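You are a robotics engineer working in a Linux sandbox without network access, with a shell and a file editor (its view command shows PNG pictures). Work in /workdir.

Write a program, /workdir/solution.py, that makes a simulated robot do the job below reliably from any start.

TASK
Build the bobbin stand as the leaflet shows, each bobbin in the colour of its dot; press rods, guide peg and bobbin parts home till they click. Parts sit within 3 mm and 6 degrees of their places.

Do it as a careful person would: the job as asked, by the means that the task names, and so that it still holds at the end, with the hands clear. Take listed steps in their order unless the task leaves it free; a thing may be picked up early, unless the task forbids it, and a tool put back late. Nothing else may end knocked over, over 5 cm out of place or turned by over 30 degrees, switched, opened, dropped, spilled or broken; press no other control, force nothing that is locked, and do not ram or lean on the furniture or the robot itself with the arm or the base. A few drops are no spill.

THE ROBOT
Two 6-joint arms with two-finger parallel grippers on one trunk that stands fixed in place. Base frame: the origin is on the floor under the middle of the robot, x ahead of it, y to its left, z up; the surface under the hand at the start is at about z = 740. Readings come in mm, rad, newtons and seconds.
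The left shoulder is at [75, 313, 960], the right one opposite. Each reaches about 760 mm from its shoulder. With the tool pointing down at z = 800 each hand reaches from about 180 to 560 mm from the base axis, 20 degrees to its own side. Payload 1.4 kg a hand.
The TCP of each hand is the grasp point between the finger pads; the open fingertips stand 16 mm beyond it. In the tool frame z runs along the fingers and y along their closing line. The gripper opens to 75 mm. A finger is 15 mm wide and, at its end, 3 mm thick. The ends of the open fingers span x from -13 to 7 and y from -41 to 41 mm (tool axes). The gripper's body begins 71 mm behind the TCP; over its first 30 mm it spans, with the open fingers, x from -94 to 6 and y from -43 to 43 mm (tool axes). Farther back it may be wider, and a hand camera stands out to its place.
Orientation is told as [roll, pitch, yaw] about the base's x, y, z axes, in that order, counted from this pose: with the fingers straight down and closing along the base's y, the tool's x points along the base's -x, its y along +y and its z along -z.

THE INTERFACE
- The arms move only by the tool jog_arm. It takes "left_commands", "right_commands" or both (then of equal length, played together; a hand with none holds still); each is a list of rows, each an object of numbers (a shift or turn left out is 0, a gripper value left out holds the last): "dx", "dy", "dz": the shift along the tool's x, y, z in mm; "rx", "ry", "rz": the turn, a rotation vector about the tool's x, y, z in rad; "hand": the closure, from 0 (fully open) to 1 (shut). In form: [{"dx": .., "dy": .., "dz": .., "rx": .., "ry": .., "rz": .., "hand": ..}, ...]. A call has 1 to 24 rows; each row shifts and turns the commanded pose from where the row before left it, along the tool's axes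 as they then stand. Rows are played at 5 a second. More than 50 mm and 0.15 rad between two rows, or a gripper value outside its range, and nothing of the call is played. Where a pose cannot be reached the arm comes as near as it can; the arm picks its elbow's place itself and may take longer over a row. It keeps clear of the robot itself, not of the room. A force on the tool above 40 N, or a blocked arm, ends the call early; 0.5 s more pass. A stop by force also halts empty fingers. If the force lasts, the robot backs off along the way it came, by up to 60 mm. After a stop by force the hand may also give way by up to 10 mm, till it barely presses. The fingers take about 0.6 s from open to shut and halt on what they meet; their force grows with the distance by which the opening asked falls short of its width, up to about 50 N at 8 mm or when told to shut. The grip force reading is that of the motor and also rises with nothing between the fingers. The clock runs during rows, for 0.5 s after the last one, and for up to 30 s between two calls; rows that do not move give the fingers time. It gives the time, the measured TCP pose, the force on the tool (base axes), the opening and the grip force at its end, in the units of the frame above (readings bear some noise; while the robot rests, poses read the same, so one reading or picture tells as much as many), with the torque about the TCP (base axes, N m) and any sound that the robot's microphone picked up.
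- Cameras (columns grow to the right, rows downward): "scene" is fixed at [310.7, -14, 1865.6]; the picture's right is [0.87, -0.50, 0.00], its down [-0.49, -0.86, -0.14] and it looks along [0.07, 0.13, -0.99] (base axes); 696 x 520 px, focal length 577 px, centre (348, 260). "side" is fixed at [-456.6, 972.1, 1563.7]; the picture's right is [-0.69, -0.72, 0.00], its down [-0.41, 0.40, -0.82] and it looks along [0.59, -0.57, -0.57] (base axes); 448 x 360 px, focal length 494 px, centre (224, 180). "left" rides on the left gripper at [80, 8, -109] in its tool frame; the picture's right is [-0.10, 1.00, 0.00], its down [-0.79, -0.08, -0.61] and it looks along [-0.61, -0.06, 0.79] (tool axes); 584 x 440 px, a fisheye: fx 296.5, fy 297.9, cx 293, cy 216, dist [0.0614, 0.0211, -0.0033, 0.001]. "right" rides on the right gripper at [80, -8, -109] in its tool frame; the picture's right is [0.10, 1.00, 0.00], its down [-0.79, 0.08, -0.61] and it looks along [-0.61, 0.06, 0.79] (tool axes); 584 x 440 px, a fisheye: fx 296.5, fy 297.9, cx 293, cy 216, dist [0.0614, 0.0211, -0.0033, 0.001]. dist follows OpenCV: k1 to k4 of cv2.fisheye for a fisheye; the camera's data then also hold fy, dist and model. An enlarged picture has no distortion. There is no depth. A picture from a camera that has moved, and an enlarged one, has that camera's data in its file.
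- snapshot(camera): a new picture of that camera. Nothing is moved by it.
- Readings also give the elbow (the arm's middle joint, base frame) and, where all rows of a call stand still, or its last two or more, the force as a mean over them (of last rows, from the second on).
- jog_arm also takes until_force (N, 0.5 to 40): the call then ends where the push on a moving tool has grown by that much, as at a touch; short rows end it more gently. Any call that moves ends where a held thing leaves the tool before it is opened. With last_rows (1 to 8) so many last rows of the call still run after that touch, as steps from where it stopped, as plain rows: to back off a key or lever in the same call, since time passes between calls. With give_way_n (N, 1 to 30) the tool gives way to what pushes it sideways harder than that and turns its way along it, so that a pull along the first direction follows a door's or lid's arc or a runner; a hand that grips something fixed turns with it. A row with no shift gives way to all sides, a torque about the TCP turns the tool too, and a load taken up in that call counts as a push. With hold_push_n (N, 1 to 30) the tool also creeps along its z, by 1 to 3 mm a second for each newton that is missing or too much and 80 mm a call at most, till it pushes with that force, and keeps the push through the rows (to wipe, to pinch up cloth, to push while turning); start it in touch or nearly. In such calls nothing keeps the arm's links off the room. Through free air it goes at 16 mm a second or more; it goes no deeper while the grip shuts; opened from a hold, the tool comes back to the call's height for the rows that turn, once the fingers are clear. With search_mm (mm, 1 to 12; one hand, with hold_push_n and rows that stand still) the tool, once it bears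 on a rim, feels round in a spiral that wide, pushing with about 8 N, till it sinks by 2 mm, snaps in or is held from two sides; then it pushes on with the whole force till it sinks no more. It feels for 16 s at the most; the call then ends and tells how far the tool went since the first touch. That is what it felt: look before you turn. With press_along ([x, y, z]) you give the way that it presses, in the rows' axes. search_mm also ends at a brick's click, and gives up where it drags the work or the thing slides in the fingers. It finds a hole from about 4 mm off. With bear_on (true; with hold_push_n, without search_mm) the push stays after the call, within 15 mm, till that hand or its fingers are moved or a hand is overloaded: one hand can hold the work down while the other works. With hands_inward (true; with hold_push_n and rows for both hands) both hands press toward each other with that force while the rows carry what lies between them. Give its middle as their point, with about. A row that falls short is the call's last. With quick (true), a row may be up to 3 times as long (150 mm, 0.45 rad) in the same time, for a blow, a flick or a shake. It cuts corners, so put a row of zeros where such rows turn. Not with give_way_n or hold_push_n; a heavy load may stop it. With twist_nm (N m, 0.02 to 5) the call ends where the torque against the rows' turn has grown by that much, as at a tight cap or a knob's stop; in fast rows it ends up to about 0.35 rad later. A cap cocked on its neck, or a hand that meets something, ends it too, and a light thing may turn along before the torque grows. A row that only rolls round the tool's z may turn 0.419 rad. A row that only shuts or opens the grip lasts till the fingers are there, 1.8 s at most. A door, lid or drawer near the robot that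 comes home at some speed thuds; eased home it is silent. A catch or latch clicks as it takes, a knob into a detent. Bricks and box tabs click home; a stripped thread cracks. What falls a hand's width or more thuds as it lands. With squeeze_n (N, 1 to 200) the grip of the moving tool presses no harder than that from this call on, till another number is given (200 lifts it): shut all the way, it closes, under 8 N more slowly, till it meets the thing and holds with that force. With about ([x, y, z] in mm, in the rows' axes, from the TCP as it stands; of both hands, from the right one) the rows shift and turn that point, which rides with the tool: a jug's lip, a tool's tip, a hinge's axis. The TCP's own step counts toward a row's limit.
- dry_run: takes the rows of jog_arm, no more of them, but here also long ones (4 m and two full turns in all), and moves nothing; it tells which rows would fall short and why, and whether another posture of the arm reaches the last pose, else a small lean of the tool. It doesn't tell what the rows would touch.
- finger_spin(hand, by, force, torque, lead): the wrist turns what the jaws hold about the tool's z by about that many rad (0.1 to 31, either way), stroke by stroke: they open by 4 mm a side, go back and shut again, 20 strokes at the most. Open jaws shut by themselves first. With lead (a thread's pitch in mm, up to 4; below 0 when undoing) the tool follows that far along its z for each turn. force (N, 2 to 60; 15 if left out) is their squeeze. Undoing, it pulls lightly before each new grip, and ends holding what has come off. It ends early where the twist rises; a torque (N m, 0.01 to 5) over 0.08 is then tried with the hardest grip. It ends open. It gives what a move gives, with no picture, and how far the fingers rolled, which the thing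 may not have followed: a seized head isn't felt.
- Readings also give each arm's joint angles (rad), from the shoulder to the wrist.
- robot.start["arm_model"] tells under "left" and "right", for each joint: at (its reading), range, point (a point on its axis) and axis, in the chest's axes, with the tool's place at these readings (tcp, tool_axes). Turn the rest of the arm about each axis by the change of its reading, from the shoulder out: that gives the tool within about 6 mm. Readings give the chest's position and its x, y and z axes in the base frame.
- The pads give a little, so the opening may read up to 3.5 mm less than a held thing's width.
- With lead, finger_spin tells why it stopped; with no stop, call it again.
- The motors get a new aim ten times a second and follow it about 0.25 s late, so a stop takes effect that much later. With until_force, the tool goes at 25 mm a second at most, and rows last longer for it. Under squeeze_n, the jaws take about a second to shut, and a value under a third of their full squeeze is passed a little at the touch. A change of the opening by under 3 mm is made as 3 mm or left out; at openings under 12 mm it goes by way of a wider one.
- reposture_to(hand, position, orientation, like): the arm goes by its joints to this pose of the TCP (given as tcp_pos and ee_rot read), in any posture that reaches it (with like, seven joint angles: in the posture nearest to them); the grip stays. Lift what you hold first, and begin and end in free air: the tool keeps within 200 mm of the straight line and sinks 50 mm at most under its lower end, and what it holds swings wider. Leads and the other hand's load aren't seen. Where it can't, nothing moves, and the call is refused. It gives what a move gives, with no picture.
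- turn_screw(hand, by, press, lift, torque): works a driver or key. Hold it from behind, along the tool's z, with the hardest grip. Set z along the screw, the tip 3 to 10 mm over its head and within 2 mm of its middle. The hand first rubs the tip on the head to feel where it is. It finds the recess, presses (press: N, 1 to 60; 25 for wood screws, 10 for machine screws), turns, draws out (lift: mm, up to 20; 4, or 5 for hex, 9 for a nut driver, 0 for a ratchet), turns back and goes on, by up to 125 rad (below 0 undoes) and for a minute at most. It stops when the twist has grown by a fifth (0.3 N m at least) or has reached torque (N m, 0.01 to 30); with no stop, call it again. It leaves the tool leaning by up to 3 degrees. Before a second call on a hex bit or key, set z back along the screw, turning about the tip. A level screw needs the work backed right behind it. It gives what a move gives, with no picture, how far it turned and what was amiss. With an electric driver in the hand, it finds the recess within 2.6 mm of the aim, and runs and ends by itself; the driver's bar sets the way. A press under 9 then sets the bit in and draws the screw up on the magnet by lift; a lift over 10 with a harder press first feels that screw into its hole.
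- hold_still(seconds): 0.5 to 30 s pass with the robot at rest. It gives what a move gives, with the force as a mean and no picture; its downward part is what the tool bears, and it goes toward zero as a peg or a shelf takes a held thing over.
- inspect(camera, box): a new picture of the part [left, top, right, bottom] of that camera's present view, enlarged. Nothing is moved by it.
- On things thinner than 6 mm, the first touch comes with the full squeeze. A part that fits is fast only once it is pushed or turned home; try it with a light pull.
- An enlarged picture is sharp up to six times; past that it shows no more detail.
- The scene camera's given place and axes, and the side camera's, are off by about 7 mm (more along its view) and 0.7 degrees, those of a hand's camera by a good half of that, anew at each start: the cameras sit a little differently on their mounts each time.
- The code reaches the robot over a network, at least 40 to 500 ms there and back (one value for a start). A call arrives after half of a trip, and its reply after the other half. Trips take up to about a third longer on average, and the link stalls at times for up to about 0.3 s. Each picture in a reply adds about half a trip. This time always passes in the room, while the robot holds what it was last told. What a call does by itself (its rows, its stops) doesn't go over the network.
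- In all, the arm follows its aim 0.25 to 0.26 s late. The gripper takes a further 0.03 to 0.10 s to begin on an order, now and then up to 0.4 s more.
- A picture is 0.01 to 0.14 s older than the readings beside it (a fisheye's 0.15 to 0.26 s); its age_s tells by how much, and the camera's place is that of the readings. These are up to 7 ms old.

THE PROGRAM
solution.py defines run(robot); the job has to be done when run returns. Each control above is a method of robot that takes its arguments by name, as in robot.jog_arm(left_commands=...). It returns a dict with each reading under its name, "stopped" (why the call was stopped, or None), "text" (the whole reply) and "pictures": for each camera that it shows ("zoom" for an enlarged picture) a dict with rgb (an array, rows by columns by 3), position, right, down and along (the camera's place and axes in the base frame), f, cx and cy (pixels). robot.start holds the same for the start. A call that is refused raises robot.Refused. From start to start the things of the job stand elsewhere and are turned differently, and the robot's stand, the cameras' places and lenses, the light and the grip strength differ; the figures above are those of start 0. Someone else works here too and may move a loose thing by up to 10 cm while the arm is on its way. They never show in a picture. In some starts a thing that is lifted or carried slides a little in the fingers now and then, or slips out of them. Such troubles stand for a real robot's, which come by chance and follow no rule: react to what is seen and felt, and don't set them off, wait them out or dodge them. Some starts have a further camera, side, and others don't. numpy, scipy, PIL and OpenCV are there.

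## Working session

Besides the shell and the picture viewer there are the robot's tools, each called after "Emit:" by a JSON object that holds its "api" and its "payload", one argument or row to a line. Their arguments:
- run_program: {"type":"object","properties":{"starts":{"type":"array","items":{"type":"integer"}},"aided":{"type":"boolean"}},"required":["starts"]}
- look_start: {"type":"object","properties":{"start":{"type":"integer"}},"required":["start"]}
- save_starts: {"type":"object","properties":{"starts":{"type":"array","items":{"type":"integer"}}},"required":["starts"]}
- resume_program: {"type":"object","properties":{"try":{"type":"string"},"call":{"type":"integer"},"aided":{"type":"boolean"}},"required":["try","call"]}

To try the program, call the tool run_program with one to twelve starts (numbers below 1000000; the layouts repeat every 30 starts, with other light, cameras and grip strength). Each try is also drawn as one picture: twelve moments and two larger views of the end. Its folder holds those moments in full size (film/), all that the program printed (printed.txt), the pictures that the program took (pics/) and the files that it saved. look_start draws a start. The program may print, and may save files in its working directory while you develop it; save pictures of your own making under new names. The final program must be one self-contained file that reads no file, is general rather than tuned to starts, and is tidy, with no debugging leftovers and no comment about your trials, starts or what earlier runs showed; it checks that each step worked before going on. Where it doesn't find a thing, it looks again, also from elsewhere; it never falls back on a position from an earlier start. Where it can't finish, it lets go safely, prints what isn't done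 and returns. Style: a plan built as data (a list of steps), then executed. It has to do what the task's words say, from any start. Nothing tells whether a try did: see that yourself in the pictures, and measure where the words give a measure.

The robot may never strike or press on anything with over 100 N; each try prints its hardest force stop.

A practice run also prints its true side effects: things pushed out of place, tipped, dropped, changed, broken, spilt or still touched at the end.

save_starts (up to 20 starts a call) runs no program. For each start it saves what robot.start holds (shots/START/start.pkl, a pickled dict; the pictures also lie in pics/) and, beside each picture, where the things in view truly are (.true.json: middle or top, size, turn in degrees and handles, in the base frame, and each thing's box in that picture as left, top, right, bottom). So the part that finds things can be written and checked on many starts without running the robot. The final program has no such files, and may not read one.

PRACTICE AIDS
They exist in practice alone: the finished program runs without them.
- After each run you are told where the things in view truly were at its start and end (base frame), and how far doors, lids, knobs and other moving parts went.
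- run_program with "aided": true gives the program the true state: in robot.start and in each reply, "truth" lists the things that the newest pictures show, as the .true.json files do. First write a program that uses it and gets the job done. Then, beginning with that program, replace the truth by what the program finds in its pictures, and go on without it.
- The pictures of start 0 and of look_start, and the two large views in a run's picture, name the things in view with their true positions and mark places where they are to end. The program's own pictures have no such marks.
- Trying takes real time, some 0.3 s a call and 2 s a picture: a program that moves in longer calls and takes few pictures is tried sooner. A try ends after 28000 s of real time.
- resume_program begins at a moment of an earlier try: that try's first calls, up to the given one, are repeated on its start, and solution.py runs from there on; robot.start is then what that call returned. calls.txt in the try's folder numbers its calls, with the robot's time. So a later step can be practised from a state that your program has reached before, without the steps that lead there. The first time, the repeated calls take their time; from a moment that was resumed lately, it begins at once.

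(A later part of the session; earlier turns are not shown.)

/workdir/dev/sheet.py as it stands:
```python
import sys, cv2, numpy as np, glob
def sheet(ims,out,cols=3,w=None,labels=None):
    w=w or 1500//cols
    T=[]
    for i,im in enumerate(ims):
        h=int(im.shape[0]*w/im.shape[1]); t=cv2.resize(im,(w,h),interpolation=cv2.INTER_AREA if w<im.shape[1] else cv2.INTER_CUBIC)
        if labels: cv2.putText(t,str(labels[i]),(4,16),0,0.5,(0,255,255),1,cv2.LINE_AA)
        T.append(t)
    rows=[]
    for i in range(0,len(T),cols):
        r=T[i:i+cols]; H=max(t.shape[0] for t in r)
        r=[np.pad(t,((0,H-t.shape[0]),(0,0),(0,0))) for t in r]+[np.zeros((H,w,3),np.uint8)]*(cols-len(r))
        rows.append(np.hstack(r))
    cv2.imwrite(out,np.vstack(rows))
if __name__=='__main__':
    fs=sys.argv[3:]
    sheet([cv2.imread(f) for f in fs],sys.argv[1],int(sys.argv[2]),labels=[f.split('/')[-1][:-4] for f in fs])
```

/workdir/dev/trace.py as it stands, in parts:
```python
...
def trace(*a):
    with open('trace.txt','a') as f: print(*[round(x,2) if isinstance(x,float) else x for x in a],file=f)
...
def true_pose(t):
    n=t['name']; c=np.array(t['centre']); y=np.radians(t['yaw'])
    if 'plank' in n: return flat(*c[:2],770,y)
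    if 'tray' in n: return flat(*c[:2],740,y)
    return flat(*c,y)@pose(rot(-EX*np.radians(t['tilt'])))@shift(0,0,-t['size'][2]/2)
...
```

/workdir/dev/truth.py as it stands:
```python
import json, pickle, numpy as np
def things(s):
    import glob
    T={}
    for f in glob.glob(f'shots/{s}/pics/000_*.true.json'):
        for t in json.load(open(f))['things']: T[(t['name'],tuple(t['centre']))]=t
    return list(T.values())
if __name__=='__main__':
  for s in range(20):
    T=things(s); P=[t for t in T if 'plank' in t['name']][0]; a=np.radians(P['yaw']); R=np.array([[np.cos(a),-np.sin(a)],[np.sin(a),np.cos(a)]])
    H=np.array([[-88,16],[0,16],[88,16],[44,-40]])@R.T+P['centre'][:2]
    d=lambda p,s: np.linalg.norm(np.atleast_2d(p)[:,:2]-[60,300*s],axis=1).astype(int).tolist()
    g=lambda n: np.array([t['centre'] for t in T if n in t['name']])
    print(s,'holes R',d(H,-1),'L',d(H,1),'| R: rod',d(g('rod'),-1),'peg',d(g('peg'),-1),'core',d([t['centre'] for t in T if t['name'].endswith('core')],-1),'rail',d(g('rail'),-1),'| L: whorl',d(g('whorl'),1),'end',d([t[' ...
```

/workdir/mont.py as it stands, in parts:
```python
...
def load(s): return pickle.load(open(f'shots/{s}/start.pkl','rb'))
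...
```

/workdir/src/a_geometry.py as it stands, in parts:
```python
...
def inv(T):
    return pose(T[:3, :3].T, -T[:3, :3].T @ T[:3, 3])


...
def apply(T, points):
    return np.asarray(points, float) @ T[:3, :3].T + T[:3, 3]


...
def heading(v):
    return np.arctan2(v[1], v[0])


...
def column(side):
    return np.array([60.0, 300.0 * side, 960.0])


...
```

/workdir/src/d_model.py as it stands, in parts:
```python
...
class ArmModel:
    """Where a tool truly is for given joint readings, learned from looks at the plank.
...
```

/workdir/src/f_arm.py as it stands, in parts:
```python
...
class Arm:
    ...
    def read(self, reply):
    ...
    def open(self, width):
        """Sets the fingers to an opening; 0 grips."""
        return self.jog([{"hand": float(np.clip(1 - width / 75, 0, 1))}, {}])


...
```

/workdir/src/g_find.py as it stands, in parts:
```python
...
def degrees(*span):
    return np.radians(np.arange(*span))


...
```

Emit:
{"api": "run_program", "payload": {
  "starts": [1,2,3,4,5,6,7,8,9,10,11,12],
  "aided": true
}}

```text
start 1: the program ran to its end; ended at 157 s after 68 calls; force stops 0; side effects: none; picture: runs/026_start1/film.png
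truly, at the start (base frame, mm): bobbin stand plank middle [396.0, 42.0, 755.0], turned -10.0 degrees; orange bobbin whorl middle [259.0, 385.0, 760.0], turned 134.0 degrees; teal bobbin whorl middle [469.0, 257.0, 760.0], turned -60.0 degrees; purple bobbin whorl middle [392.0, 418.0, 760.0], turned 74.0 degrees; beech top rail middle [423.0, -306.0, 756.0], turned -82.0 degrees; white guide peg middle [456.0, -302.0, 755.0], turned 153.0 degrees; steel bobbin rod middle [506.0, -213.0, 820.0], turned -82.0 degrees; orange bobbin core middle [277.0, -320.0, 763.0], turned 5.0 degrees; orange bobbin end middle [537.0, 468.0, 761.0], turned 154.0 degrees; steel bobbin rod middle [513.0, -263.0, 820.0], turned -82.0 degrees; teal bobbin core middle [368.0, -266.0, 763.0], turned 106.0 degrees; teal bobbin end middle [502.0, 378.0, 761.0], turned -83.0 degrees; steel bobbin rod middle [520.0, -312.0, 820.0], turned -82.0 degrees; purple bobbin core middle [260.0, -239.0, 762.0], turned 23.0 degrees; purple bobbin end middle [379.0, 282.0, 761.0], turned -173.0 degrees; bobbin end tray middle [399.0, 340.0, 748.0], turned -83.0 degrees
truly, at the end (base frame, mm): bobbin stand plank middle [396.0, 42.0, 755.0], turned -10.0 degrees; orange bobbin whorl middle [259.0, 385.0, 760.0], turned 134.0 degrees; teal bobbin whorl middle [469.0, 257.0, 760.0], turned -60.0 degrees; purple bobbin whorl middle [392.0, 418.0, 760.0], turned 74.0 degrees; beech top rail middle [423.0, -306.0, 756.0], turned -82.0 degrees; white guide peg middle [456.0, -302.0, 755.0], turned 153.0 degrees; steel bobbin rod middle [506.0, -213.0, 820.0], turned -82.0 degrees; orange bobbin core middle [277.0, -320.0, 763.0], turned 5.0 degrees; orange bobbin end middle [537.0, 468.0, 761.0], turned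 154.0 degrees; steel bobbin rod middle [513.0, -263.0, 820.0], turned -82.0 degrees; teal bobbin core middle [368.0, -266.0, 763.0], turned 106.0 degrees; teal bobbin end middle [502.0, 378.0, 761.0], turned -83.0 degrees; steel bobbin rod middle [520.0, -312.0, 820.0], turned -82.0 degrees; purple bobbin core middle [260.0, -239.0, 762.0], turned 23.0 degrees; purple bobbin end middle [379.0, 282.0, 761.0], turned -173.0 degrees; bobbin end tray middle [399.0, 340.0, 748.0], turned -83.0 degrees
156.7 [6, 6, 1] DUMP cal call 68

start 2: the program ran to its end; ended at 131 s after 66 calls; force stops 0; side effects: none; picture: runs/026_start2/film.png
truly, at the start (base frame, mm): bobbin stand plank middle [440.0, 106.0, 755.0], turned 113.0 degrees; orange bobbin whorl middle [258.0, 510.0, 760.0], turned -171.0 degrees; teal bobbin whorl middle [496.0, 384.0, 760.0], turned -89.0 degrees; purple bobbin whorl middle [408.0, 543.0, 760.0], turned -91.0 degrees; beech top rail middle [397.0, -233.0, 756.0], turned 86.0 degrees; white guide peg middle [423.0, -88.0, 761.0], turned -111.0 degrees; steel bobbin rod middle [509.0, -136.0, 820.0], turned -91.0 degrees; orange bobbin core middle [313.0, -162.0, 763.0], turned -31.0 degrees; orange bobbin end middle [259.0, 353.0, 761.0], turned -67.0 degrees; steel bobbin rod middle [508.0, -186.0, 820.0], turned -91.0 degrees; teal bobbin core middle [263.0, -258.0, 763.0], turned -121.0 degrees; teal bobbin end middle [407.0, 450.0, 761.0], turned -32.0 degrees; steel bobbin rod middle [507.0, -236.0, 820.0], turned -91.0 degrees; purple bobbin core middle [270.0, -130.0, 763.0], turned 5.0 degrees; purple bobbin end middle [406.0, 344.0, 761.0], turned -78.0 degrees; bobbin end tray middle [390.0, 442.0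, 748.0], turned -89.0 degrees
truly, at the end (base frame, mm): bobbin stand plank middle [440.0, 106.0, 755.0], turned 113.0 degrees; orange bobbin whorl middle [258.0, 510.0, 760.0], turned -171.0 degrees; teal bobbin whorl middle [496.0, 384.0, 760.0], turned -89.0 degrees; purple bobbin whorl middle [408.0, 543.0, 760.0], turned -91.0 degrees; beech top rail middle [397.0, -233.0, 756.0], turned 86.0 degrees; white guide peg middle [423.0, -88.0, 761.0], turned -111.0 degrees; steel bobbin rod middle [509.0, -136.0, 820.0], turned -91.0 degrees; orange bobbin core middle [313.0, -162.0, 763.0], turned -31.0 degrees; orange bobbin end middle [259.0, 353.0, 761.0], turned -67.0 degrees; steel bobbin rod middle [508.0, -186.0, 820.0], turned -91.0 degrees; teal bobbin core middle [263.0, -258.0, 763.0], turned -121.0 degrees; teal bobbin end middle [407.0, 450.0, 761.0], turned -32.0 degrees; steel bobbin rod middle [507.0, -236.0, 820.0], turned -91.0 degrees; purple bobbin core middle [270.0, -130.0, 763.0], turned 5.0 degrees; purple bobbin end middle [406.0, 344.0, 761.0], turned -78.0 degrees; bobbin core tray middle [387.0, -214.0, 755.0], turned -91.0 degrees
131.2 [6, 6, 1] DUMP cal call 66

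start 3: the program ran to its end; ended at 161 s after 67 calls; force stops 0; side effects: none; picture: runs/026_start3/film.png
truly, at the start (base frame, mm): bobbin stand plank middle [463.0, -22.0, 755.0], turned 120.0 degrees; orange bobbin whorl middle [239.0, 359.0, 760.0], turned 159.0 degrees; teal bobbin whorl middle [449.0, 239.0, 760.0], turned -10.0 degrees; purple bobbin whorl middle [388.0, 432.0, 760.0], turned -159.0 degrees; beech top rail middle [417.0, -362.0, 756.0], turned -89.0 degrees; white guide peg middle [238.0, -467.0, 758.0], turned -27.0 degrees; steel bobbin rod middle [510.0, -280.0, 820.0], turned -89.0 degrees; orange bobbin core middle [462.0, -448.0, 763.0], turned -135.0 degrees; orange bobbin end middle [290.0, 262.0, 761.0], turned 80.0 degrees; steel bobbin rod middle [511.0, -330.0, 820.0], turned -89.0 degrees; teal bobbin core middle [303.0, -369.0, 763.0], turned 54.0 degrees; teal bobbin end middle [466.0, 358.0, 761.0], turned -14.0 degrees; steel bobbin rod middle [512.0, -380.0, 820.0], turned -89.0 degrees; purple bobbin core middle [324.0, -321.0, 763.0], turned -78.0 degrees; purple bobbin end middle [373.0, 272.0, 762.0], turned -99.0 degrees; bobbin core tray middle [392.0, -362.0, 755.0], turned -89.0 degrees
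truly, at the end (base frame, mm): bobbin stand plank middle [463.0, -22.0, 755.0], turned 120.0 degrees; orange bobbin whorl middle [239.0, 359.0, 760.0], turned 159.0 degrees; teal bobbin whorl middle [449.0, 239.0, 760.0], turned -10.0 degrees; purple bobbin whorl middle [388.0, 432.0, 760.0], turned -159.0 degrees; beech top rail middle [417.0, -362.0, 756.0], turned -89.0 degrees; white guide peg middle [238.0, -467.0, 758.0], turned -27.0 degrees; steel bobbin rod middle [510.0, -280.0, 820.0], turned -89.0 degrees; orange bobbin core middle [462.0, -448.0, 763.0], turned -135.0 degrees; orange bobbin end middle [290.0, 262.0, 761.0], turned 80.0 degrees; steel bobbin rod middle [511.0, -330.0, 820.0], turned -89.0 degrees; teal bobbin core middle [303.0, -369.0, 763.0], turned 54.0 degrees; teal bobbin end middle [466.0, 358.0, 761.0], turned -14.0 degrees; steel bobbin rod middle [512.0, -380.0, 820.0], turned -89.0 degrees; purple bobbin core middle [324.0, -321.0, 763.0], turned -78.0 degrees; purple bobbin end middle [373.0, 272.0, 762.0], turned -99.0 degrees; bobbin end tray middle [382.0, 332.0, 748.0], turned -99.0 degrees
160.7 [6, 6, 1] DUMP cal call 67

start 4: the program crashed; ended at 72 s after 33 calls; force stops 0; side effects: none; picture: runs/026_start4/film.png
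truly, at the start (base frame, mm): bobbin stand plank middle [472.0, 69.0, 755.0], turned -16.0 degrees; orange bobbin whorl middle [331.0, 435.0, 760.0], turned -88.0 degrees; teal bobbin whorl middle [569.0, 392.0, 760.0], turned 95.0 degrees; purple bobbin whorl middle [445.0, 463.0, 760.0], turned -172.0 degrees; beech top rail middle [461.0, -299.0, 756.0], turned -90.0 degrees; white guide peg middle [324.0, -236.0, 755.0], turned -53.0 degrees; steel bobbin rod middle [556.0, -219.0, 820.0], turned -90.0 degrees; orange bobbin core middle [405.0, -291.0, 763.0], turned -24.0 degrees; orange bobbin end middle [289.0, 331.0, 761.0], turned -167.0 degrees; steel bobbin rod middle [556.0, -269.0, 820.0], turned -90.0 degrees; teal bobbin core middle [342.0, -399.0, 763.0], turned 88.0 degrees; teal bobbin end middle [536.0, 478.0, 761.0], turned -85.0 degrees; steel bobbin rod middle [556.0, -319.0, 820.0], turned -90.0 degrees; purple bobbin core middle [512.0, -264.0, 762.0], turned -40.0 degrees; purple bobbin end middle [399.0, 348.0, 761.0], turned -79.0 degrees; bobbin end tray middle [438.0, 394.0, 748.0], turned -88.0 degrees
truly, at the end (base frame, mm): bobbin stand plank middle [472.0, 69.0, 755.0], turned -16.0 degrees; orange bobbin whorl middle [331.0, 435.0, 760.0], turned -88.0 degrees; teal bobbin whorl middle [569.0, 392.0, 760.0], turned 95.0 degrees; purple bobbin whorl middle [445.0, 463.0, 760.0], turned -172.0 degrees; beech top rail middle [461.0, -299.0, 756.0], turned -90.0 degrees; white guide peg middle [324.0, -236.0, 755.0], turned -53.0 degrees; steel bobbin rod middle [556.0, -219.0, 820.0], turned -90.0 degrees; orange bobbin core middle [405.0, -291.0, 763.0], turned -24.0 degrees; orange bobbin end middle [289.0, 331.0, 761.0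], turned -167.0 degrees; steel bobbin rod middle [556.0, -269.0, 820.0], turned -90.0 degrees; teal bobbin core middle [342.0, -399.0, 763.0], turned 88.0 degrees; teal bobbin end middle [536.0, 478.0, 761.0], turned -85.0 degrees; steel bobbin rod middle [556.0, -319.0, 820.0], turned -90.0 degrees; purple bobbin core middle [512.0, -264.0, 762.0], turned -40.0 degrees; purple bobbin end middle [399.0, 348.0, 761.0], turned -79.0 degrees; bobbin end tray middle [438.0, 394.0, 748.0], turned -88.0 degrees
Traceback (most recent call last):
  File "solution.py", line 1486, in run
    b.park(a.other); b.calibrate(a,8); V[a.name]=[pack(v) for v in b.overlook(a,SPOTS[a.name])]
                                                                   ~~~~~~~~~~^^^^^^^^^^^^^^^^^
  File "solution.py", line 1209, in overlook
    self.travel(arm, T)
    ~~~~~~~~~~~^^^^^^^^
  File "solution.py", line 1119, in travel
    return check(arm.follow(path))
                 ~~~~~~~~~~^^^^^^
  File "solution.py", line 767, in follow
    return self.jog(self.rows([self.posture(forward(self.side, q)) for q in fine[marks]]) + [{}])
                               ~~~~~~~~~~~~^^^^^^^^^^^^^^^^^^^^^^^
  File "solution.py", line 758, in posture
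    raise Trouble(f"the {self.name} arm cannot reach there")
<run_path>.Trouble: the left arm cannot reach there

start 5: the program crashed; ended at 86 s after 36 calls; force stops 0; side effects: none; picture: runs/026_start5/film.png
truly, at the start (base frame, mm): bobbin stand plank middle [457.0, 60.0, 755.0], turned 7.0 degrees; orange bobbin whorl middle [331.0, 514.0, 760.0], turned 82.0 degrees; teal bobbin whorl middle [544.0, 357.0, 760.0], turned -92.0 degrees; purple bobbin whorl middle [430.0, 508.0, 760.0], turned 83.0 degrees; beech top rail middle [442.0, -217.0, 756.0], turned -124.0 degrees; white guide peg middle [644.0, -178.0, 749.0], turned 177.0 degrees; steel bobbin rod middle [547.0, -131.0, 820.0], turned -90.0 degrees; orange bobbin core middle [329.0, -124.0, 763.0], turned -96.0 degrees; orange bobbin end middle [316.0, 310.0, 761.0], turned 94.0 degrees; steel bobbin rod middle [547.0, -181.0, 820.0], turned -90.0 degrees; teal bobbin core middle [272.0, -316.0, 781.0], turned 25.0 degrees; teal bobbin end middle [403.0, 420.0, 761.0], turned 145.0 degrees; steel bobbin rod middle [546.0, -231.0, 820.0], turned -90.0 degrees; purple bobbin core middle [295.0, -234.0, 763.0], turned -59.0 degrees; purple bobbin end middle [414.0, 305.0, 761.0], turned -47.0 degrees; bobbin core tray middle [427.0, -210.0, 755.0], turned -90.0 degrees
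truly, at the end (base frame, mm): bobbin stand plank middle [457.0, 60.0, 755.0], turned 7.0 degrees; orange bobbin whorl middle [331.0, 514.0, 760.0], turned 82.0 degrees; teal bobbin whorl middle [544.0, 357.0, 760.0], turned -92.0 degrees; purple bobbin whorl middle [430.0, 508.0, 760.0], turned 83.0 degrees; beech top rail middle [442.0, -217.0, 756.0], turned -124.0 degrees; white guide peg middle [644.0, -178.0, 749.0], turned 177.0 degrees; steel bobbin rod middle [547.0, -131.0, 820.0], turned -90.0 degrees; orange bobbin core middle [329.0, -124.0, 763.0], turned -96.0 degrees; orange bobbin end middle [316.0, 310.0, 761.0], turned 94.0 degrees; steel bobbin rod middle [547.0, -181.0, 820.0], turned -90.0 degrees; teal bobbin core middle [272.0, -316.0, 781.0], turned 25.0 degrees; teal bobbin end middle [403.0, 420.0, 761.0], turned 145.0 degrees; steel bobbin rod middle [546.0, -231.0, 820.0], turned -90.0 degrees; purple bobbin core middle [295.0, -234.0, 763.0], turned -59.0 degrees; purple bobbin end middle [414.0, 305.0, 761.0], turned -47.0 degrees; bobbin end tray middle [441.0, 420.0, 748.0], turned -92.0 degrees
Traceback (most recent call last):
  File "solution.py", line 1486, in run
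    b.park(a.other); b.calibrate(a,8); V[a.name]=[pack(v) for v in b.overlook(a,SPOTS[a.name])]
                                                                   ~~~~~~~~~~^^^^^^^^^^^^^^^^^
  File "solution.py", line 1209, in overlook
    self.travel(arm, T)
    ~~~~~~~~~~~^^^^^^^^
  File "solution.py", line 1119, in travel
    return check(arm.follow(path))
                 ~~~~~~~~~~^^^^^^
  File "solution.py", line 767, in follow
    return self.jog(self.rows([self.posture(forward(self.side, q)) for q in fine[marks]]) + [{}])
                               ~~~~~~~~~~~~^^^^^^^^^^^^^^^^^^^^^^^
  File "solution.py", line 758, in posture
    raise Trouble(f"the {self.name} arm cannot reach there")
<run_path>.Trouble: the left arm cannot reach there

start 6: the program ran to its end; ended at 148 s after 71 calls; force stops 0; side effects: none; picture: runs/026_start6/film.png
truly, at the start (base frame, mm): bobbin stand plank middle [455.0, 113.0, 755.0], turned -125.0 degrees; orange bobbin whorl middle [247.0, 462.0, 760.0], turned 49.0 degrees; teal bobbin whorl middle [491.0, 361.0, 760.0], turned 166.0 degrees; purple bobbin whorl middle [385.0, 512.0, 760.0], turned 34.0 degrees; beech top rail middle [414.0, -222.0, 756.0], turned -89.0 degrees; white guide peg middle [489.0, -264.0, 755.0], turned 172.0 degrees; steel bobbin rod middle [510.0, -140.0, 820.0], turned -84.0 degrees; orange bobbin core middle [351.0, -218.0, 763.0], turned -139.0 degrees; orange bobbin end middle [276.0, 348.0, 761.0], turned -9.0 degrees; steel bobbin rod middle [516.0, -189.0, 820.0], turned -84.0 degrees; teal bobbin core middle [294.0, -309.0, 763.0], turned 67.0 degrees; teal bobbin end middle [487.0, 515.0, 761.0], turned 137.0 degrees; steel bobbin rod middle [521.0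, -239.0, 820.0], turned -84.0 degrees; purple bobbin core middle [268.0, -223.0, 763.0], turned 14.0 degrees; purple bobbin end middle [396.0, 374.0, 762.0], turned -87.0 degrees; bobbin end tray middle [393.0, 434.0, 748.0], turned -87.0 degrees
truly, at the end (base frame, mm): bobbin stand plank middle [455.0, 113.0, 755.0], turned -125.0 degrees; orange bobbin whorl middle [247.0, 462.0, 760.0], turned 49.0 degrees; teal bobbin whorl middle [491.0, 361.0, 760.0], turned 166.0 degrees; purple bobbin whorl middle [385.0, 512.0, 760.0], turned 34.0 degrees; beech top rail middle [414.0, -222.0, 756.0], turned -89.0 degrees; white guide peg middle [489.0, -264.0, 755.0], turned 172.0 degrees; steel bobbin rod middle [510.0, -140.0, 820.0], turned -84.0 degrees; orange bobbin core middle [351.0, -218.0, 763.0], turned -139.0 degrees; orange bobbin end middle [276.0, 348.0, 761.0], turned -9.0 degrees; steel bobbin rod middle [516.0, -189.0, 820.0], turned -84.0 degrees; teal bobbin core middle [294.0, -309.0, 763.0], turned 67.0 degrees; teal bobbin end middle [487.0, 515.0, 761.0], turned 137.0 degrees; steel bobbin rod middle [521.0, -239.0, 820.0], turned -84.0 degrees; purple bobbin core middle [268.0, -223.0, 763.0], turned 14.0 degrees; purple bobbin end middle [396.0, 374.0, 762.0], turned -87.0 degrees; bobbin core tray middle [400.0, -233.0, 755.0], turned -84.0 degrees
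148.2 [6, 6, 1] DUMP cal call 71

start 7: the program crashed; ended at 92 s after 46 calls; force stops 0; side effects: none; picture: runs/026_start7/film.png
truly, at the start (base frame, mm): bobbin stand plank middle [437.0, 82.0, 755.0], turned 147.0 degrees; orange bobbin whorl middle [314.0, 472.0, 760.0], turned 152.0 degrees; teal bobbin whorl middle [525.0, 298.0, 760.0], turned -66.0 degrees; purple bobbin whorl middle [441.0, 436.0, 760.0], turned -4.0 degrees; beech top rail middle [473.0, -306.0, 756.0], turned -83.0 degrees; white guide peg middle [597.0, -193.0, 762.0], turned 167.0 degrees; steel bobbin rod middle [558.0, -216.0, 820.0], turned -83.0 degrees; orange bobbin core middle [321.0, -355.0, 763.0], turned 21.0 degrees; orange bobbin end middle [304.0, 313.0, 761.0], turned 169.0 degrees; steel bobbin rod middle [564.0, -265.0, 820.0], turned -83.0 degrees; teal bobbin core middle [519.0, -302.0, 763.0], turned -172.0 degrees; teal bobbin end middle [574.0, 452.0, 761.0], turned -15.0 degrees; steel bobbin rod middle [570.0, -315.0, 820.0], turned -83.0 degrees; purple bobbin core middle [340.0, -295.0, 763.0], turned -161.0 degrees; purple bobbin end middle [395.0, 317.0, 761.0], turned -146.0 degrees; bobbin end tray middle [453.0, 378.0, 748.0], turned -88.0 degrees
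truly, at the end (base frame, mm): bobbin stand plank middle [437.0, 82.0, 755.0], turned 147.0 degrees; orange bobbin whorl middle [314.0, 472.0, 760.0], turned 152.0 degrees; teal bobbin whorl middle [525.0, 298.0, 760.0], turned -66.0 degrees; purple bobbin whorl middle [441.0, 436.0, 760.0], turned -4.0 degrees; beech top rail middle [473.0, -306.0, 756.0], turned -83.0 degrees; white guide peg middle [597.0, -193.0, 762.0], turned 167.0 degrees; steel bobbin rod middle [558.0, -216.0, 820.0], turned -83.0 degrees; orange bobbin core middle [321.0, -355.0, 763.0], turned 21.0 degrees; orange bobbin end middle [304.0, 313.0, 761.0], turned 169.0 degrees; steel bobbin rod middle [564.0, -265.0, 820.0], turned -83.0 degrees; teal bobbin core middle [519.0, -302.0, 763.0], turned -172.0 degrees; teal bobbin end middle [574.0, 452.0, 761.0], turned -15.0 degrees; steel bobbin rod middle [570.0, -315.0, 820.0], turned -83.0 degrees; purple bobbin core middle [340.0, -295.0, 763.0], turned -161.0 degrees; purple bobbin end middle [395.0, 317.0, 761.0], turned -146.0 degrees; bobbin end tray middle [453.0, 378.0, 748.0], turned -88.0 degrees
Traceback (most recent call last):
  File "solution.py", line 1486, in run
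    b.park(a.other); b.calibrate(a,8); V[a.name]=[pack(v) for v in b.overlook(a,SPOTS[a.name])]
                     ~~~~~~~~~~~^^^^^
  File "solution.py", line 1184, in calibrate
    self.travel(arm, tools[i])
    ~~~~~~~~~~~^^^^^^^^^^^^^^^
  File "solution.py", line 1119, in travel
    return check(arm.follow(path))
                 ~~~~~~~~~~^^^^^^
  File "solution.py", line 767, in follow
    return self.jog(self.rows([self.posture(forward(self.side, q)) for q in fine[marks]]) + [{}])
                               ~~~~~~~~~~~~^^^^^^^^^^^^^^^^^^^^^^^
  File "solution.py", line 758, in posture
    raise Trouble(f"the {self.name} arm cannot reach there")
<run_path>.Trouble: the right arm cannot reach there

start 8: the program ran to its end; ended at 169 s after 68 calls; force stops 0; side effects: none; picture: runs/026_start8/film.png
truly, at the start (base frame, mm): bobbin stand plank middle [403.0, 78.0, 755.0], turned -50.0 degrees; orange bobbin whorl middle [263.0, 465.0, 760.0], turned 131.0 degrees; teal bobbin whorl middle [521.0, 316.0, 760.0], turned -111.0 degrees; purple bobbin whorl middle [374.0, 432.0, 760.0], turned -83.0 degrees; beech top rail middle [435.0, -254.0, 756.0], turned -63.0 degrees; white guide peg middle [270.0, -367.0, 755.0], turned 17.0 degrees; steel bobbin rod middle [500.0, -170.0, 820.0], turned -84.0 degrees; orange bobbin core middle [258.0, -284.0, 763.0], turned -151.0 degrees; orange bobbin end middle [302.0, 335.0, 761.0], turned 15.0 degrees; steel bobbin rod middle [505.0, -220.0, 820.0], turned -84.0 degrees; teal bobbin core middle [333.0, -272.0, 763.0], turned -44.0 degrees; teal bobbin end middle [355.0, 528.0, 756.0], turned 160.0 degrees; steel bobbin rod middle [510.0, -270.0, 820.0], turned -84.0 degrees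; purple bobbin core middle [234.0, -220.0, 781.0], turned 112.0 degrees; purple bobbin end middle [419.0, 335.0, 761.0], turned 122.0 degrees; bobbin core tray middle [389.0, -262.0, 755.0], turned -84.0 degrees
truly, at the end (base frame, mm): bobbin stand plank middle [403.0, 78.0, 755.0], turned -50.0 degrees; orange bobbin whorl middle [263.0, 465.0, 760.0], turned 131.0 degrees; teal bobbin whorl middle [521.0, 316.0, 760.0], turned -111.0 degrees; purple bobbin whorl middle [374.0, 432.0, 760.0], turned -83.0 degrees; beech top rail middle [435.0, -254.0, 756.0], turned -63.0 degrees; white guide peg middle [270.0, -367.0, 755.0], turned 17.0 degrees; steel bobbin rod middle [500.0, -170.0, 820.0], turned -84.0 degrees; orange bobbin core middle [258.0, -284.0, 763.0], turned -151.0 degrees; orange bobbin end middle [302.0, 335.0, 761.0], turned 15.0 degrees; steel bobbin rod middle [505.0, -220.0, 820.0], turned -84.0 degrees; teal bobbin core middle [333.0, -272.0, 763.0], turned -44.0 degrees; teal bobbin end middle [355.0, 528.0, 756.0], turned 160.0 degrees; steel bobbin rod middle [510.0, -270.0, 820.0], turned -84.0 degrees; purple bobbin core middle [234.0, -220.0, 781.0], turned 112.0 degrees; purple bobbin end middle [419.0, 335.0, 761.0], turned 122.0 degrees; bobbin core tray middle [389.0, -262.0, 755.0], turned -84.0 degrees
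168.0 [6, 6, 1] DUMP cal call 68

start 9: the program crashed; ended at 132 s after 64 calls; force stops 0; side effects: none; picture: runs/026_start9/film.png
truly, at the start (base frame, mm): bobbin stand plank middle [423.0, -10.0, 755.0], turned -3.0 degrees; orange bobbin whorl middle [253.0, 467.0, 760.0], turned 85.0 degrees; teal bobbin whorl middle [420.0, 311.0, 760.0], turned 4.0 degrees; purple bobbin whorl middle [355.0, 409.0, 760.0], turned 122.0 degrees; beech top rail middle [404.0, -280.0, 756.0], turned -86.0 degrees; white guide peg middle [321.0, -188.0, 755.0], turned -62.0 degrees; steel bobbin rod middle [493.0, -193.0, 820.0], turned -86.0 degrees; orange bobbin core middle [235.0, -264.0, 763.0], turned 5.0 degrees; orange bobbin end middle [266.0, 293.0, 761.0], turned 88.0 degrees; steel bobbin rod middle [497.0, -243.0, 820.0], turned -86.0 degrees; teal bobbin core middle [279.0, -378.0, 763.0], turned -22.0 degrees; teal bobbin end middle [522.0, 410.0, 761.0], turned -115.0 degrees; steel bobbin rod middle [501.0, -293.0, 820.0], turned -86.0 degrees; purple bobbin core middle [313.0, -239.0, 762.0], turned -177.0 degrees; purple bobbin end middle [233.0, 373.0, 761.0], turned 82.0 degrees; bobbin end tray middle [385.0, 385.0, 748.0], turned -96.0 degrees
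truly, at the end (base frame, mm): bobbin stand plank middle [423.0, -10.0, 755.0], turned -3.0 degrees; orange bobbin whorl middle [253.0, 467.0, 760.0], turned 85.0 degrees; teal bobbin whorl middle [420.0, 311.0, 760.0], turned 4.0 degrees; purple bobbin whorl middle [355.0, 409.0, 760.0], turned 122.0 degrees; beech top rail middle [404.0, -280.0, 756.0], turned -86.0 degrees; white guide peg middle [321.0, -188.0, 755.0], turned -62.0 degrees; steel bobbin rod middle [493.0, -193.0, 820.0], turned -86.0 degrees; orange bobbin core middle [235.0, -264.0, 763.0], turned 5.0 degrees; orange bobbin end middle [266.0, 293.0, 761.0], turned 88.0 degrees; steel bobbin rod middle [497.0, -243.0, 820.0], turned -86.0 degrees; teal bobbin core middle [279.0, -378.0, 763.0], turned -22.0 degrees; teal bobbin end middle [522.0, 410.0, 761.0], turned -115.0 degrees; steel bobbin rod middle [501.0, -293.0, 820.0], turned -86.0 degrees; purple bobbin core middle [313.0, -239.0, 762.0], turned -177.0 degrees; purple bobbin end middle [233.0, 373.0, 761.0], turned 82.0 degrees; bobbin end tray middle [385.0, 385.0, 748.0], turned -96.0 degrees
Traceback (most recent call last):
  File "solution.py", line 1486, in run
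    b.park(a.other); b.calibrate(a,8); V[a.name]=[pack(v) for v in b.overlook(a,SPOTS[a.name])]
                                                                   ~~~~~~~~~~^^^^^^^^^^^^^^^^^
  File "solution.py", line 1209, in overlook
    self.travel(arm, T)
    ~~~~~~~~~~~^^^^^^^^
  File "solution.py", line 1119, in travel
    return check(arm.follow(path))
                 ~~~~~~~~~~^^^^^^
  File "solution.py", line 767, in follow
    return self.jog(self.rows([self.posture(forward(self.side, q)) for q in fine[marks]]) + [{}])
                               ~~~~~~~~~~~~^^^^^^^^^^^^^^^^^^^^^^^
  File "solution.py", line 758, in posture
    raise Trouble(f"the {self.name} arm cannot reach there")
<run_path>.Trouble: the right arm cannot reach there

start 10: the program ran to its end; ended at 177 s after 68 calls; force stops 0; side effects: none; picture: runs/026_start10/film.png
truly, at the start (base frame, mm): bobbin stand plank middle [392.0, 65.0, 755.0], turned -22.0 degrees; orange bobbin whorl middle [272.0, 415.0, 760.0], turned -55.0 degrees; teal bobbin whorl middle [490.0, 298.0, 760.0], turned 101.0 degrees; purple bobbin whorl middle [414.0, 405.0, 760.0], turned -22.0 degrees; beech top rail middle [419.0, -263.0, 756.0], turned -93.0 degrees; white guide peg middle [565.0, -437.0, 749.0], turned 90.0 degrees; steel bobbin rod middle [518.0, -188.0, 820.0], turned -93.0 degrees; orange bobbin core middle [295.0, -260.0, 763.0], turned -33.0 degrees; orange bobbin end middle [247.0, 273.0, 761.0], turned 77.0 degrees; steel bobbin rod middle [515.0, -238.0, 820.0], turned -93.0 degrees; teal bobbin core middle [236.0, -347.0, 781.0], turned -45.0 degrees; teal bobbin end middle [544.0, 413.0, 761.0], turned 98.0 degrees; steel bobbin rod middle [512.0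, -288.0, 820.0], turned -93.0 degrees; purple bobbin core middle [341.0, -171.0, 763.0], turned -90.0 degrees; purple bobbin end middle [397.0, 290.0, 762.0], turned -90.0 degrees; bobbin end tray middle [397.0, 350.0, 748.0], turned -90.0 degrees
truly, at the end (base frame, mm): bobbin stand plank middle [392.0, 65.0, 755.0], turned -22.0 degrees; orange bobbin whorl middle [272.0, 415.0, 760.0], turned -55.0 degrees; teal bobbin whorl middle [490.0, 298.0, 760.0], turned 101.0 degrees; purple bobbin whorl middle [414.0, 405.0, 760.0], turned -22.0 degrees; beech top rail middle [419.0, -263.0, 756.0], turned -93.0 degrees; white guide peg middle [565.0, -437.0, 749.0], turned 90.0 degrees; steel bobbin rod middle [518.0, -188.0, 820.0], turned -93.0 degrees; orange bobbin core middle [295.0, -260.0, 763.0], turned -33.0 degrees; orange bobbin end middle [247.0, 273.0, 761.0], turned 77.0 degrees; steel bobbin rod middle [515.0, -238.0, 820.0], turned -93.0 degrees; teal bobbin core middle [236.0, -347.0, 781.0], turned -45.0 degrees; teal bobbin end middle [544.0, 413.0, 761.0], turned 98.0 degrees; steel bobbin rod middle [512.0, -288.0, 820.0], turned -93.0 degrees; purple bobbin core middle [341.0, -171.0, 763.0], turned -90.0 degrees; purple bobbin end middle [397.0, 290.0, 762.0], turned -90.0 degrees; bobbin end tray middle [397.0, 350.0, 748.0], turned -90.0 degrees
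175.5 [6, 6, 1] DUMP cal call 68

start 11: the program crashed; ended at 104 s after 45 calls; force stops 0; side effects: none; picture: runs/026_start11/film.png
truly, at the start (base frame, mm): bobbin stand plank middle [512.0, 140.0, 755.0], turned 17.0 degrees; orange bobbin whorl middle [401.0, 493.0, 760.0], turned 156.0 degrees; teal bobbin whorl middle [583.0, 391.0, 760.0], turned -96.0 degrees; purple bobbin whorl middle [504.0, 493.0, 760.0], turned 152.0 degrees; beech top rail middle [486.0, -172.0, 756.0], turned -91.0 degrees; white guide peg middle [437.0, -221.0, 755.0], turned 126.0 degrees; steel bobbin rod middle [582.0, -93.0, 820.0], turned -91.0 degrees; orange bobbin core middle [320.0, -209.0, 762.0], turned 20.0 degrees; orange bobbin end middle [351.0, 360.0, 761.0], turned -57.0 degrees; steel bobbin rod middle [582.0, -143.0, 820.0], turned -91.0 degrees; teal bobbin core middle [375.0, -207.0, 762.0], turned -42.0 degrees; teal bobbin end middle [373.0, 590.0, 761.0], turned -23.0 degrees; steel bobbin rod middle [581.0, -193.0, 820.0], turned -91.0 degrees; purple bobbin core middle [438.0, -128.0, 763.0], turned 18.0 degrees; purple bobbin end middle [647.0, 498.0, 761.0], turned -179.0 degrees; bobbin end tray middle [485.0, 462.0, 748.0], turned -96.0 degrees
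truly, at the end (base frame, mm): bobbin stand plank middle [512.0, 140.0, 755.0], turned 17.0 degrees; orange bobbin whorl middle [401.0, 493.0, 760.0], turned 156.0 degrees; teal bobbin whorl middle [583.0, 391.0, 760.0], turned -96.0 degrees; purple bobbin whorl middle [504.0, 493.0, 760.0], turned 152.0 degrees; beech top rail middle [486.0, -172.0, 756.0], turned -91.0 degrees; white guide peg middle [437.0, -221.0, 755.0], turned 126.0 degrees; steel bobbin rod middle [582.0, -93.0, 820.0], turned -91.0 degrees; orange bobbin core middle [320.0, -209.0, 762.0], turned 20.0 degrees; orange bobbin end middle [351.0, 360.0, 761.0], turned -57.0 degrees; steel bobbin rod middle [582.0, -143.0, 820.0], turned -91.0 degrees; teal bobbin core middle [375.0, -207.0, 762.0], turned -42.0 degrees; teal bobbin end middle [373.0, 590.0, 761.0], turned -23.0 degrees; steel bobbin rod middle [581.0, -193.0, 820.0], turned -91.0 degrees; purple bobbin core middle [438.0, -128.0, 763.0], turned 18.0 degrees; purple bobbin end middle [647.0, 498.0, 761.0], turned -179.0 degrees; bobbin core tray middle [461.0, -171.0, 755.0], turned -91.0 degrees
Traceback (most recent call last):
  File "solution.py", line 1486, in run
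    b.park(a.other); b.calibrate(a,8); V[a.name]=[pack(v) for v in b.overlook(a,SPOTS[a.name])]
                     ~~~~~~~~~~~^^^^^
  File "solution.py", line 1184, in calibrate
    self.travel(arm, tools[i])
    ~~~~~~~~~~~^^^^^^^^^^^^^^^
  File "solution.py", line 1119, in travel
    return check(arm.follow(path))
                 ~~~~~~~~~~^^^^^^
  File "solution.py", line 767, in follow
    return self.jog(self.rows([self.posture(forward(self.side, q)) for q in fine[marks]]) + [{}])
                               ~~~~~~~~~~~~^^^^^^^^^^^^^^^^^^^^^^^
  File "solution.py", line 758, in posture
    raise Trouble(f"the {self.name} arm cannot reach there")
<run_path>.Trouble: the right arm cannot reach there

start 12: the program ran to its end; ended at 147 s after 68 calls; force stops 0; side effects: none; picture: runs/026_start12/film.png
truly, at the start (base frame, mm): bobbin stand plank middle [388.0, 120.0, 755.0], turned 142.0 degrees; orange bobbin whorl middle [236.0, 488.0, 760.0], turned 155.0 degrees; teal bobbin whorl middle [483.0, 341.0, 760.0], turned -105.0 degrees; purple bobbin whorl middle [396.0, 446.0, 760.0], turned 165.0 degrees; beech top rail middle [417.0, -239.0, 756.0], turned -84.0 degrees; white guide peg middle [301.0, -138.0, 758.0], turned -42.0 degrees; steel bobbin rod middle [504.0, -149.0, 820.0], turned -84.0 degrees; orange bobbin core middle [342.0, -182.0, 763.0], turned -45.0 degrees; orange bobbin end middle [220.0, 351.0, 761.0], turned 70.0 degrees; steel bobbin rod middle [509.0, -199.0, 820.0], turned -84.0 degrees; teal bobbin core middle [353.0, -246.0, 763.0], turned 43.0 degrees; teal bobbin end middle [481.0, 460.0, 762.0], turned -91.0 degrees; steel bobbin rod middle [514.0, -249.0, 820.0], turned -84.0 degrees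; purple bobbin core middle [271.0, -311.0, 763.0], turned -7.0 degrees; purple bobbin end middle [347.0, 302.0, 761.0], turned -2.0 degrees; bobbin core tray middle [393.0, -241.0, 755.0], turned -84.0 degrees
truly, at the end (base frame, mm): bobbin stand plank middle [388.0, 120.0, 755.0], turned 142.0 degrees; orange bobbin whorl middle [236.0, 488.0, 760.0], turned 155.0 degrees; teal bobbin whorl middle [483.0, 341.0, 760.0], turned -105.0 degrees; purple bobbin whorl middle [396.0, 446.0, 760.0], turned 165.0 degrees; beech top rail middle [417.0, -239.0, 756.0], turned -84.0 degrees; white guide peg middle [301.0, -138.0, 758.0], turned -42.0 degrees; steel bobbin rod middle [504.0, -149.0, 820.0], turned -84.0 degrees; orange bobbin core middle [342.0, -182.0, 763.0], turned -45.0 degrees; orange bobbin end middle [220.0, 351.0, 761.0], turned 70.0 degrees; steel bobbin rod middle [509.0, -199.0, 820.0], turned -84.0 degrees; teal bobbin core middle [353.0, -246.0, 763.0], turned 43.0 degrees; teal bobbin end middle [481.0, 460.0, 762.0], turned -91.0 degrees; steel bobbin rod middle [514.0, -249.0, 820.0], turned -84.0 degrees; purple bobbin core middle [271.0, -311.0, 763.0], turned -7.0 degrees; purple bobbin end middle [347.0, 302.0, 761.0], turned -2.0 degrees; bobbin end tray middle [375.0, 416.0, 748.0], turned -91.0 degrees
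146.5 [6, 6, 1] DUMP cal call 68
```

```bash
cd /workdir
cat > dev/t27.py <<'E'
exec(open('dev/lib.py').read()); exec(open('dev/trace.py').read())
from truth import things
for s in (1,2,3,6,8,10,12):
    D=pickle.load(open(f'runs/026_start{s}/cal.pkl','rb')); P=true_pose([t for t in things(s) if 'plank' in t['name']][0]); X=D['plank']@inv(P)
    e=[(a[1]*ArmModel.SCALE+ArmModel.USUAL)[:6] for a in D['arms']]
    print(s,'world offset at columns',[(apply(X,column(k))-column(k)).round(0) for k in (1,-1)],'base',[x[:3].round(0) for x in e],'yaw',np.degrees(heading(X[:3,0])).round(1))
E
python3 dev/t27.py; grep -h -e '^plank' -e mount runs/026_start*/trace.txt | awk '$1=="mount"{m=m" "$3;next}{n++; if($3<0.6||$2<0.5)print}END{print n,m}' | tr '\n' ';'; for s in 1 2 3 6 8 10 12; do grep calibrate runs/026_start$s/trace.txt | sed -n '8p;16p' | sed 's/.*\] \[/[/'; done
```

```text
1 world offset at columns [array([-14., -23.,  -0.]), array([ -2., -23.,  -0.])] base [array([ -6., -21.,   2.]), array([ 10., -22.,   2.])] yaw 1.1
2 world offset at columns [array([-8.,  1., -0.]), array([-15.,   1.,  -0.])] base [array([-3., -2., -2.]), array([-6., -5.,  4.])] yaw -0.6
3 world offset at columns [array([-5., 11.,  0.]), array([-3., 11., -0.])] base [array([-5., 12., -3.]), array([ 4., 11., -0.])] yaw 0.2
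6 world offset at columns [array([-3., -3., -0.]), array([ 4., -3.,  0.])] base [array([-7., -2., -2.]), array([ 4., -3.,  7.])] yaw 0.7
8 world offset at columns [array([ 2.,  5., -0.]), array([ 4.,  5., -0.])] base [array([13.,  3., -4.]), array([ 2.,  2., -2.])] yaw 0.2
10 world offset at columns [array([-0.,  4., -0.]), array([14.,  4., -0.])] base [array([ 7.,  8., -1.]), array([0., 6., 1.])] yaw 1.4
12 world offset at columns [array([  2., -15.,   0.]), array([ 10., -15.,   0.])] base [array([-13., -15.,  -3.]), array([  4., -17.,   2.])] yaw 0.8
plank 0.4 1.0 175;plank 0.48 0.84 108;plank 0.47 0.99 197;plank 0.39 1.0 97;plank 0.42 1.0 186;plank 0.43 0.98 175;plank 0.41 0.86 121;plank 0.34 0.55 181;plank 0.47 0.95 210;plank 0.36 0.99 182;187  1.0 1.0 0.96 1.0 1.0 1.0 1.0 1.0 0.97 0.97 1.0 0.93 0.99 0.97 1.0 1.0 1.0 1.0 0.97 1.0 0.41 0.99 1.0 1.0;[1.49 0.96 1.02 1.03 0.59 1.12 1.64 1.17]
[1.59 2.1  1.23 1.39 2.3  1.53 0.72 1.76]
[1.65 0.96 1.11 1.04 1.31 1.22 1.66 1.5 ]
[1.22 0.66 1.12 0.96 1.33 1.48 1.07 1.66]
[1.2  1.67 0.7  1.21 2.05 2.68 1.28 1.57]
[1.99 1.5  1.23 0.72 1.69 0.68 1.44 0.8 ]
[0.91 1.15 1.84 1.32 1.1  2.18 1.49 0.88]
[1.44 2.57 1.55 1.58 0.65 0.92 0.69 1.23]
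[0.84 0.89 1.63 1.49 1.61 1.54 1.02 1.95]
[1.5  0.82 1.39 2.04 1.92 4.6  1.14 2.1 ]
[1.64 2.07 0.46 0.73 1.14 0.96 0.85 0.64]
[0.65 1.14 1.61 1.21 2.59 2.04 1.93 1.87]
[2.54 1.43 2.23 1.49 0.65 0.8  2.62 1.74]
[1.15 1.36 1.15 0.71 0.66 1.   1.2  0.69]
```

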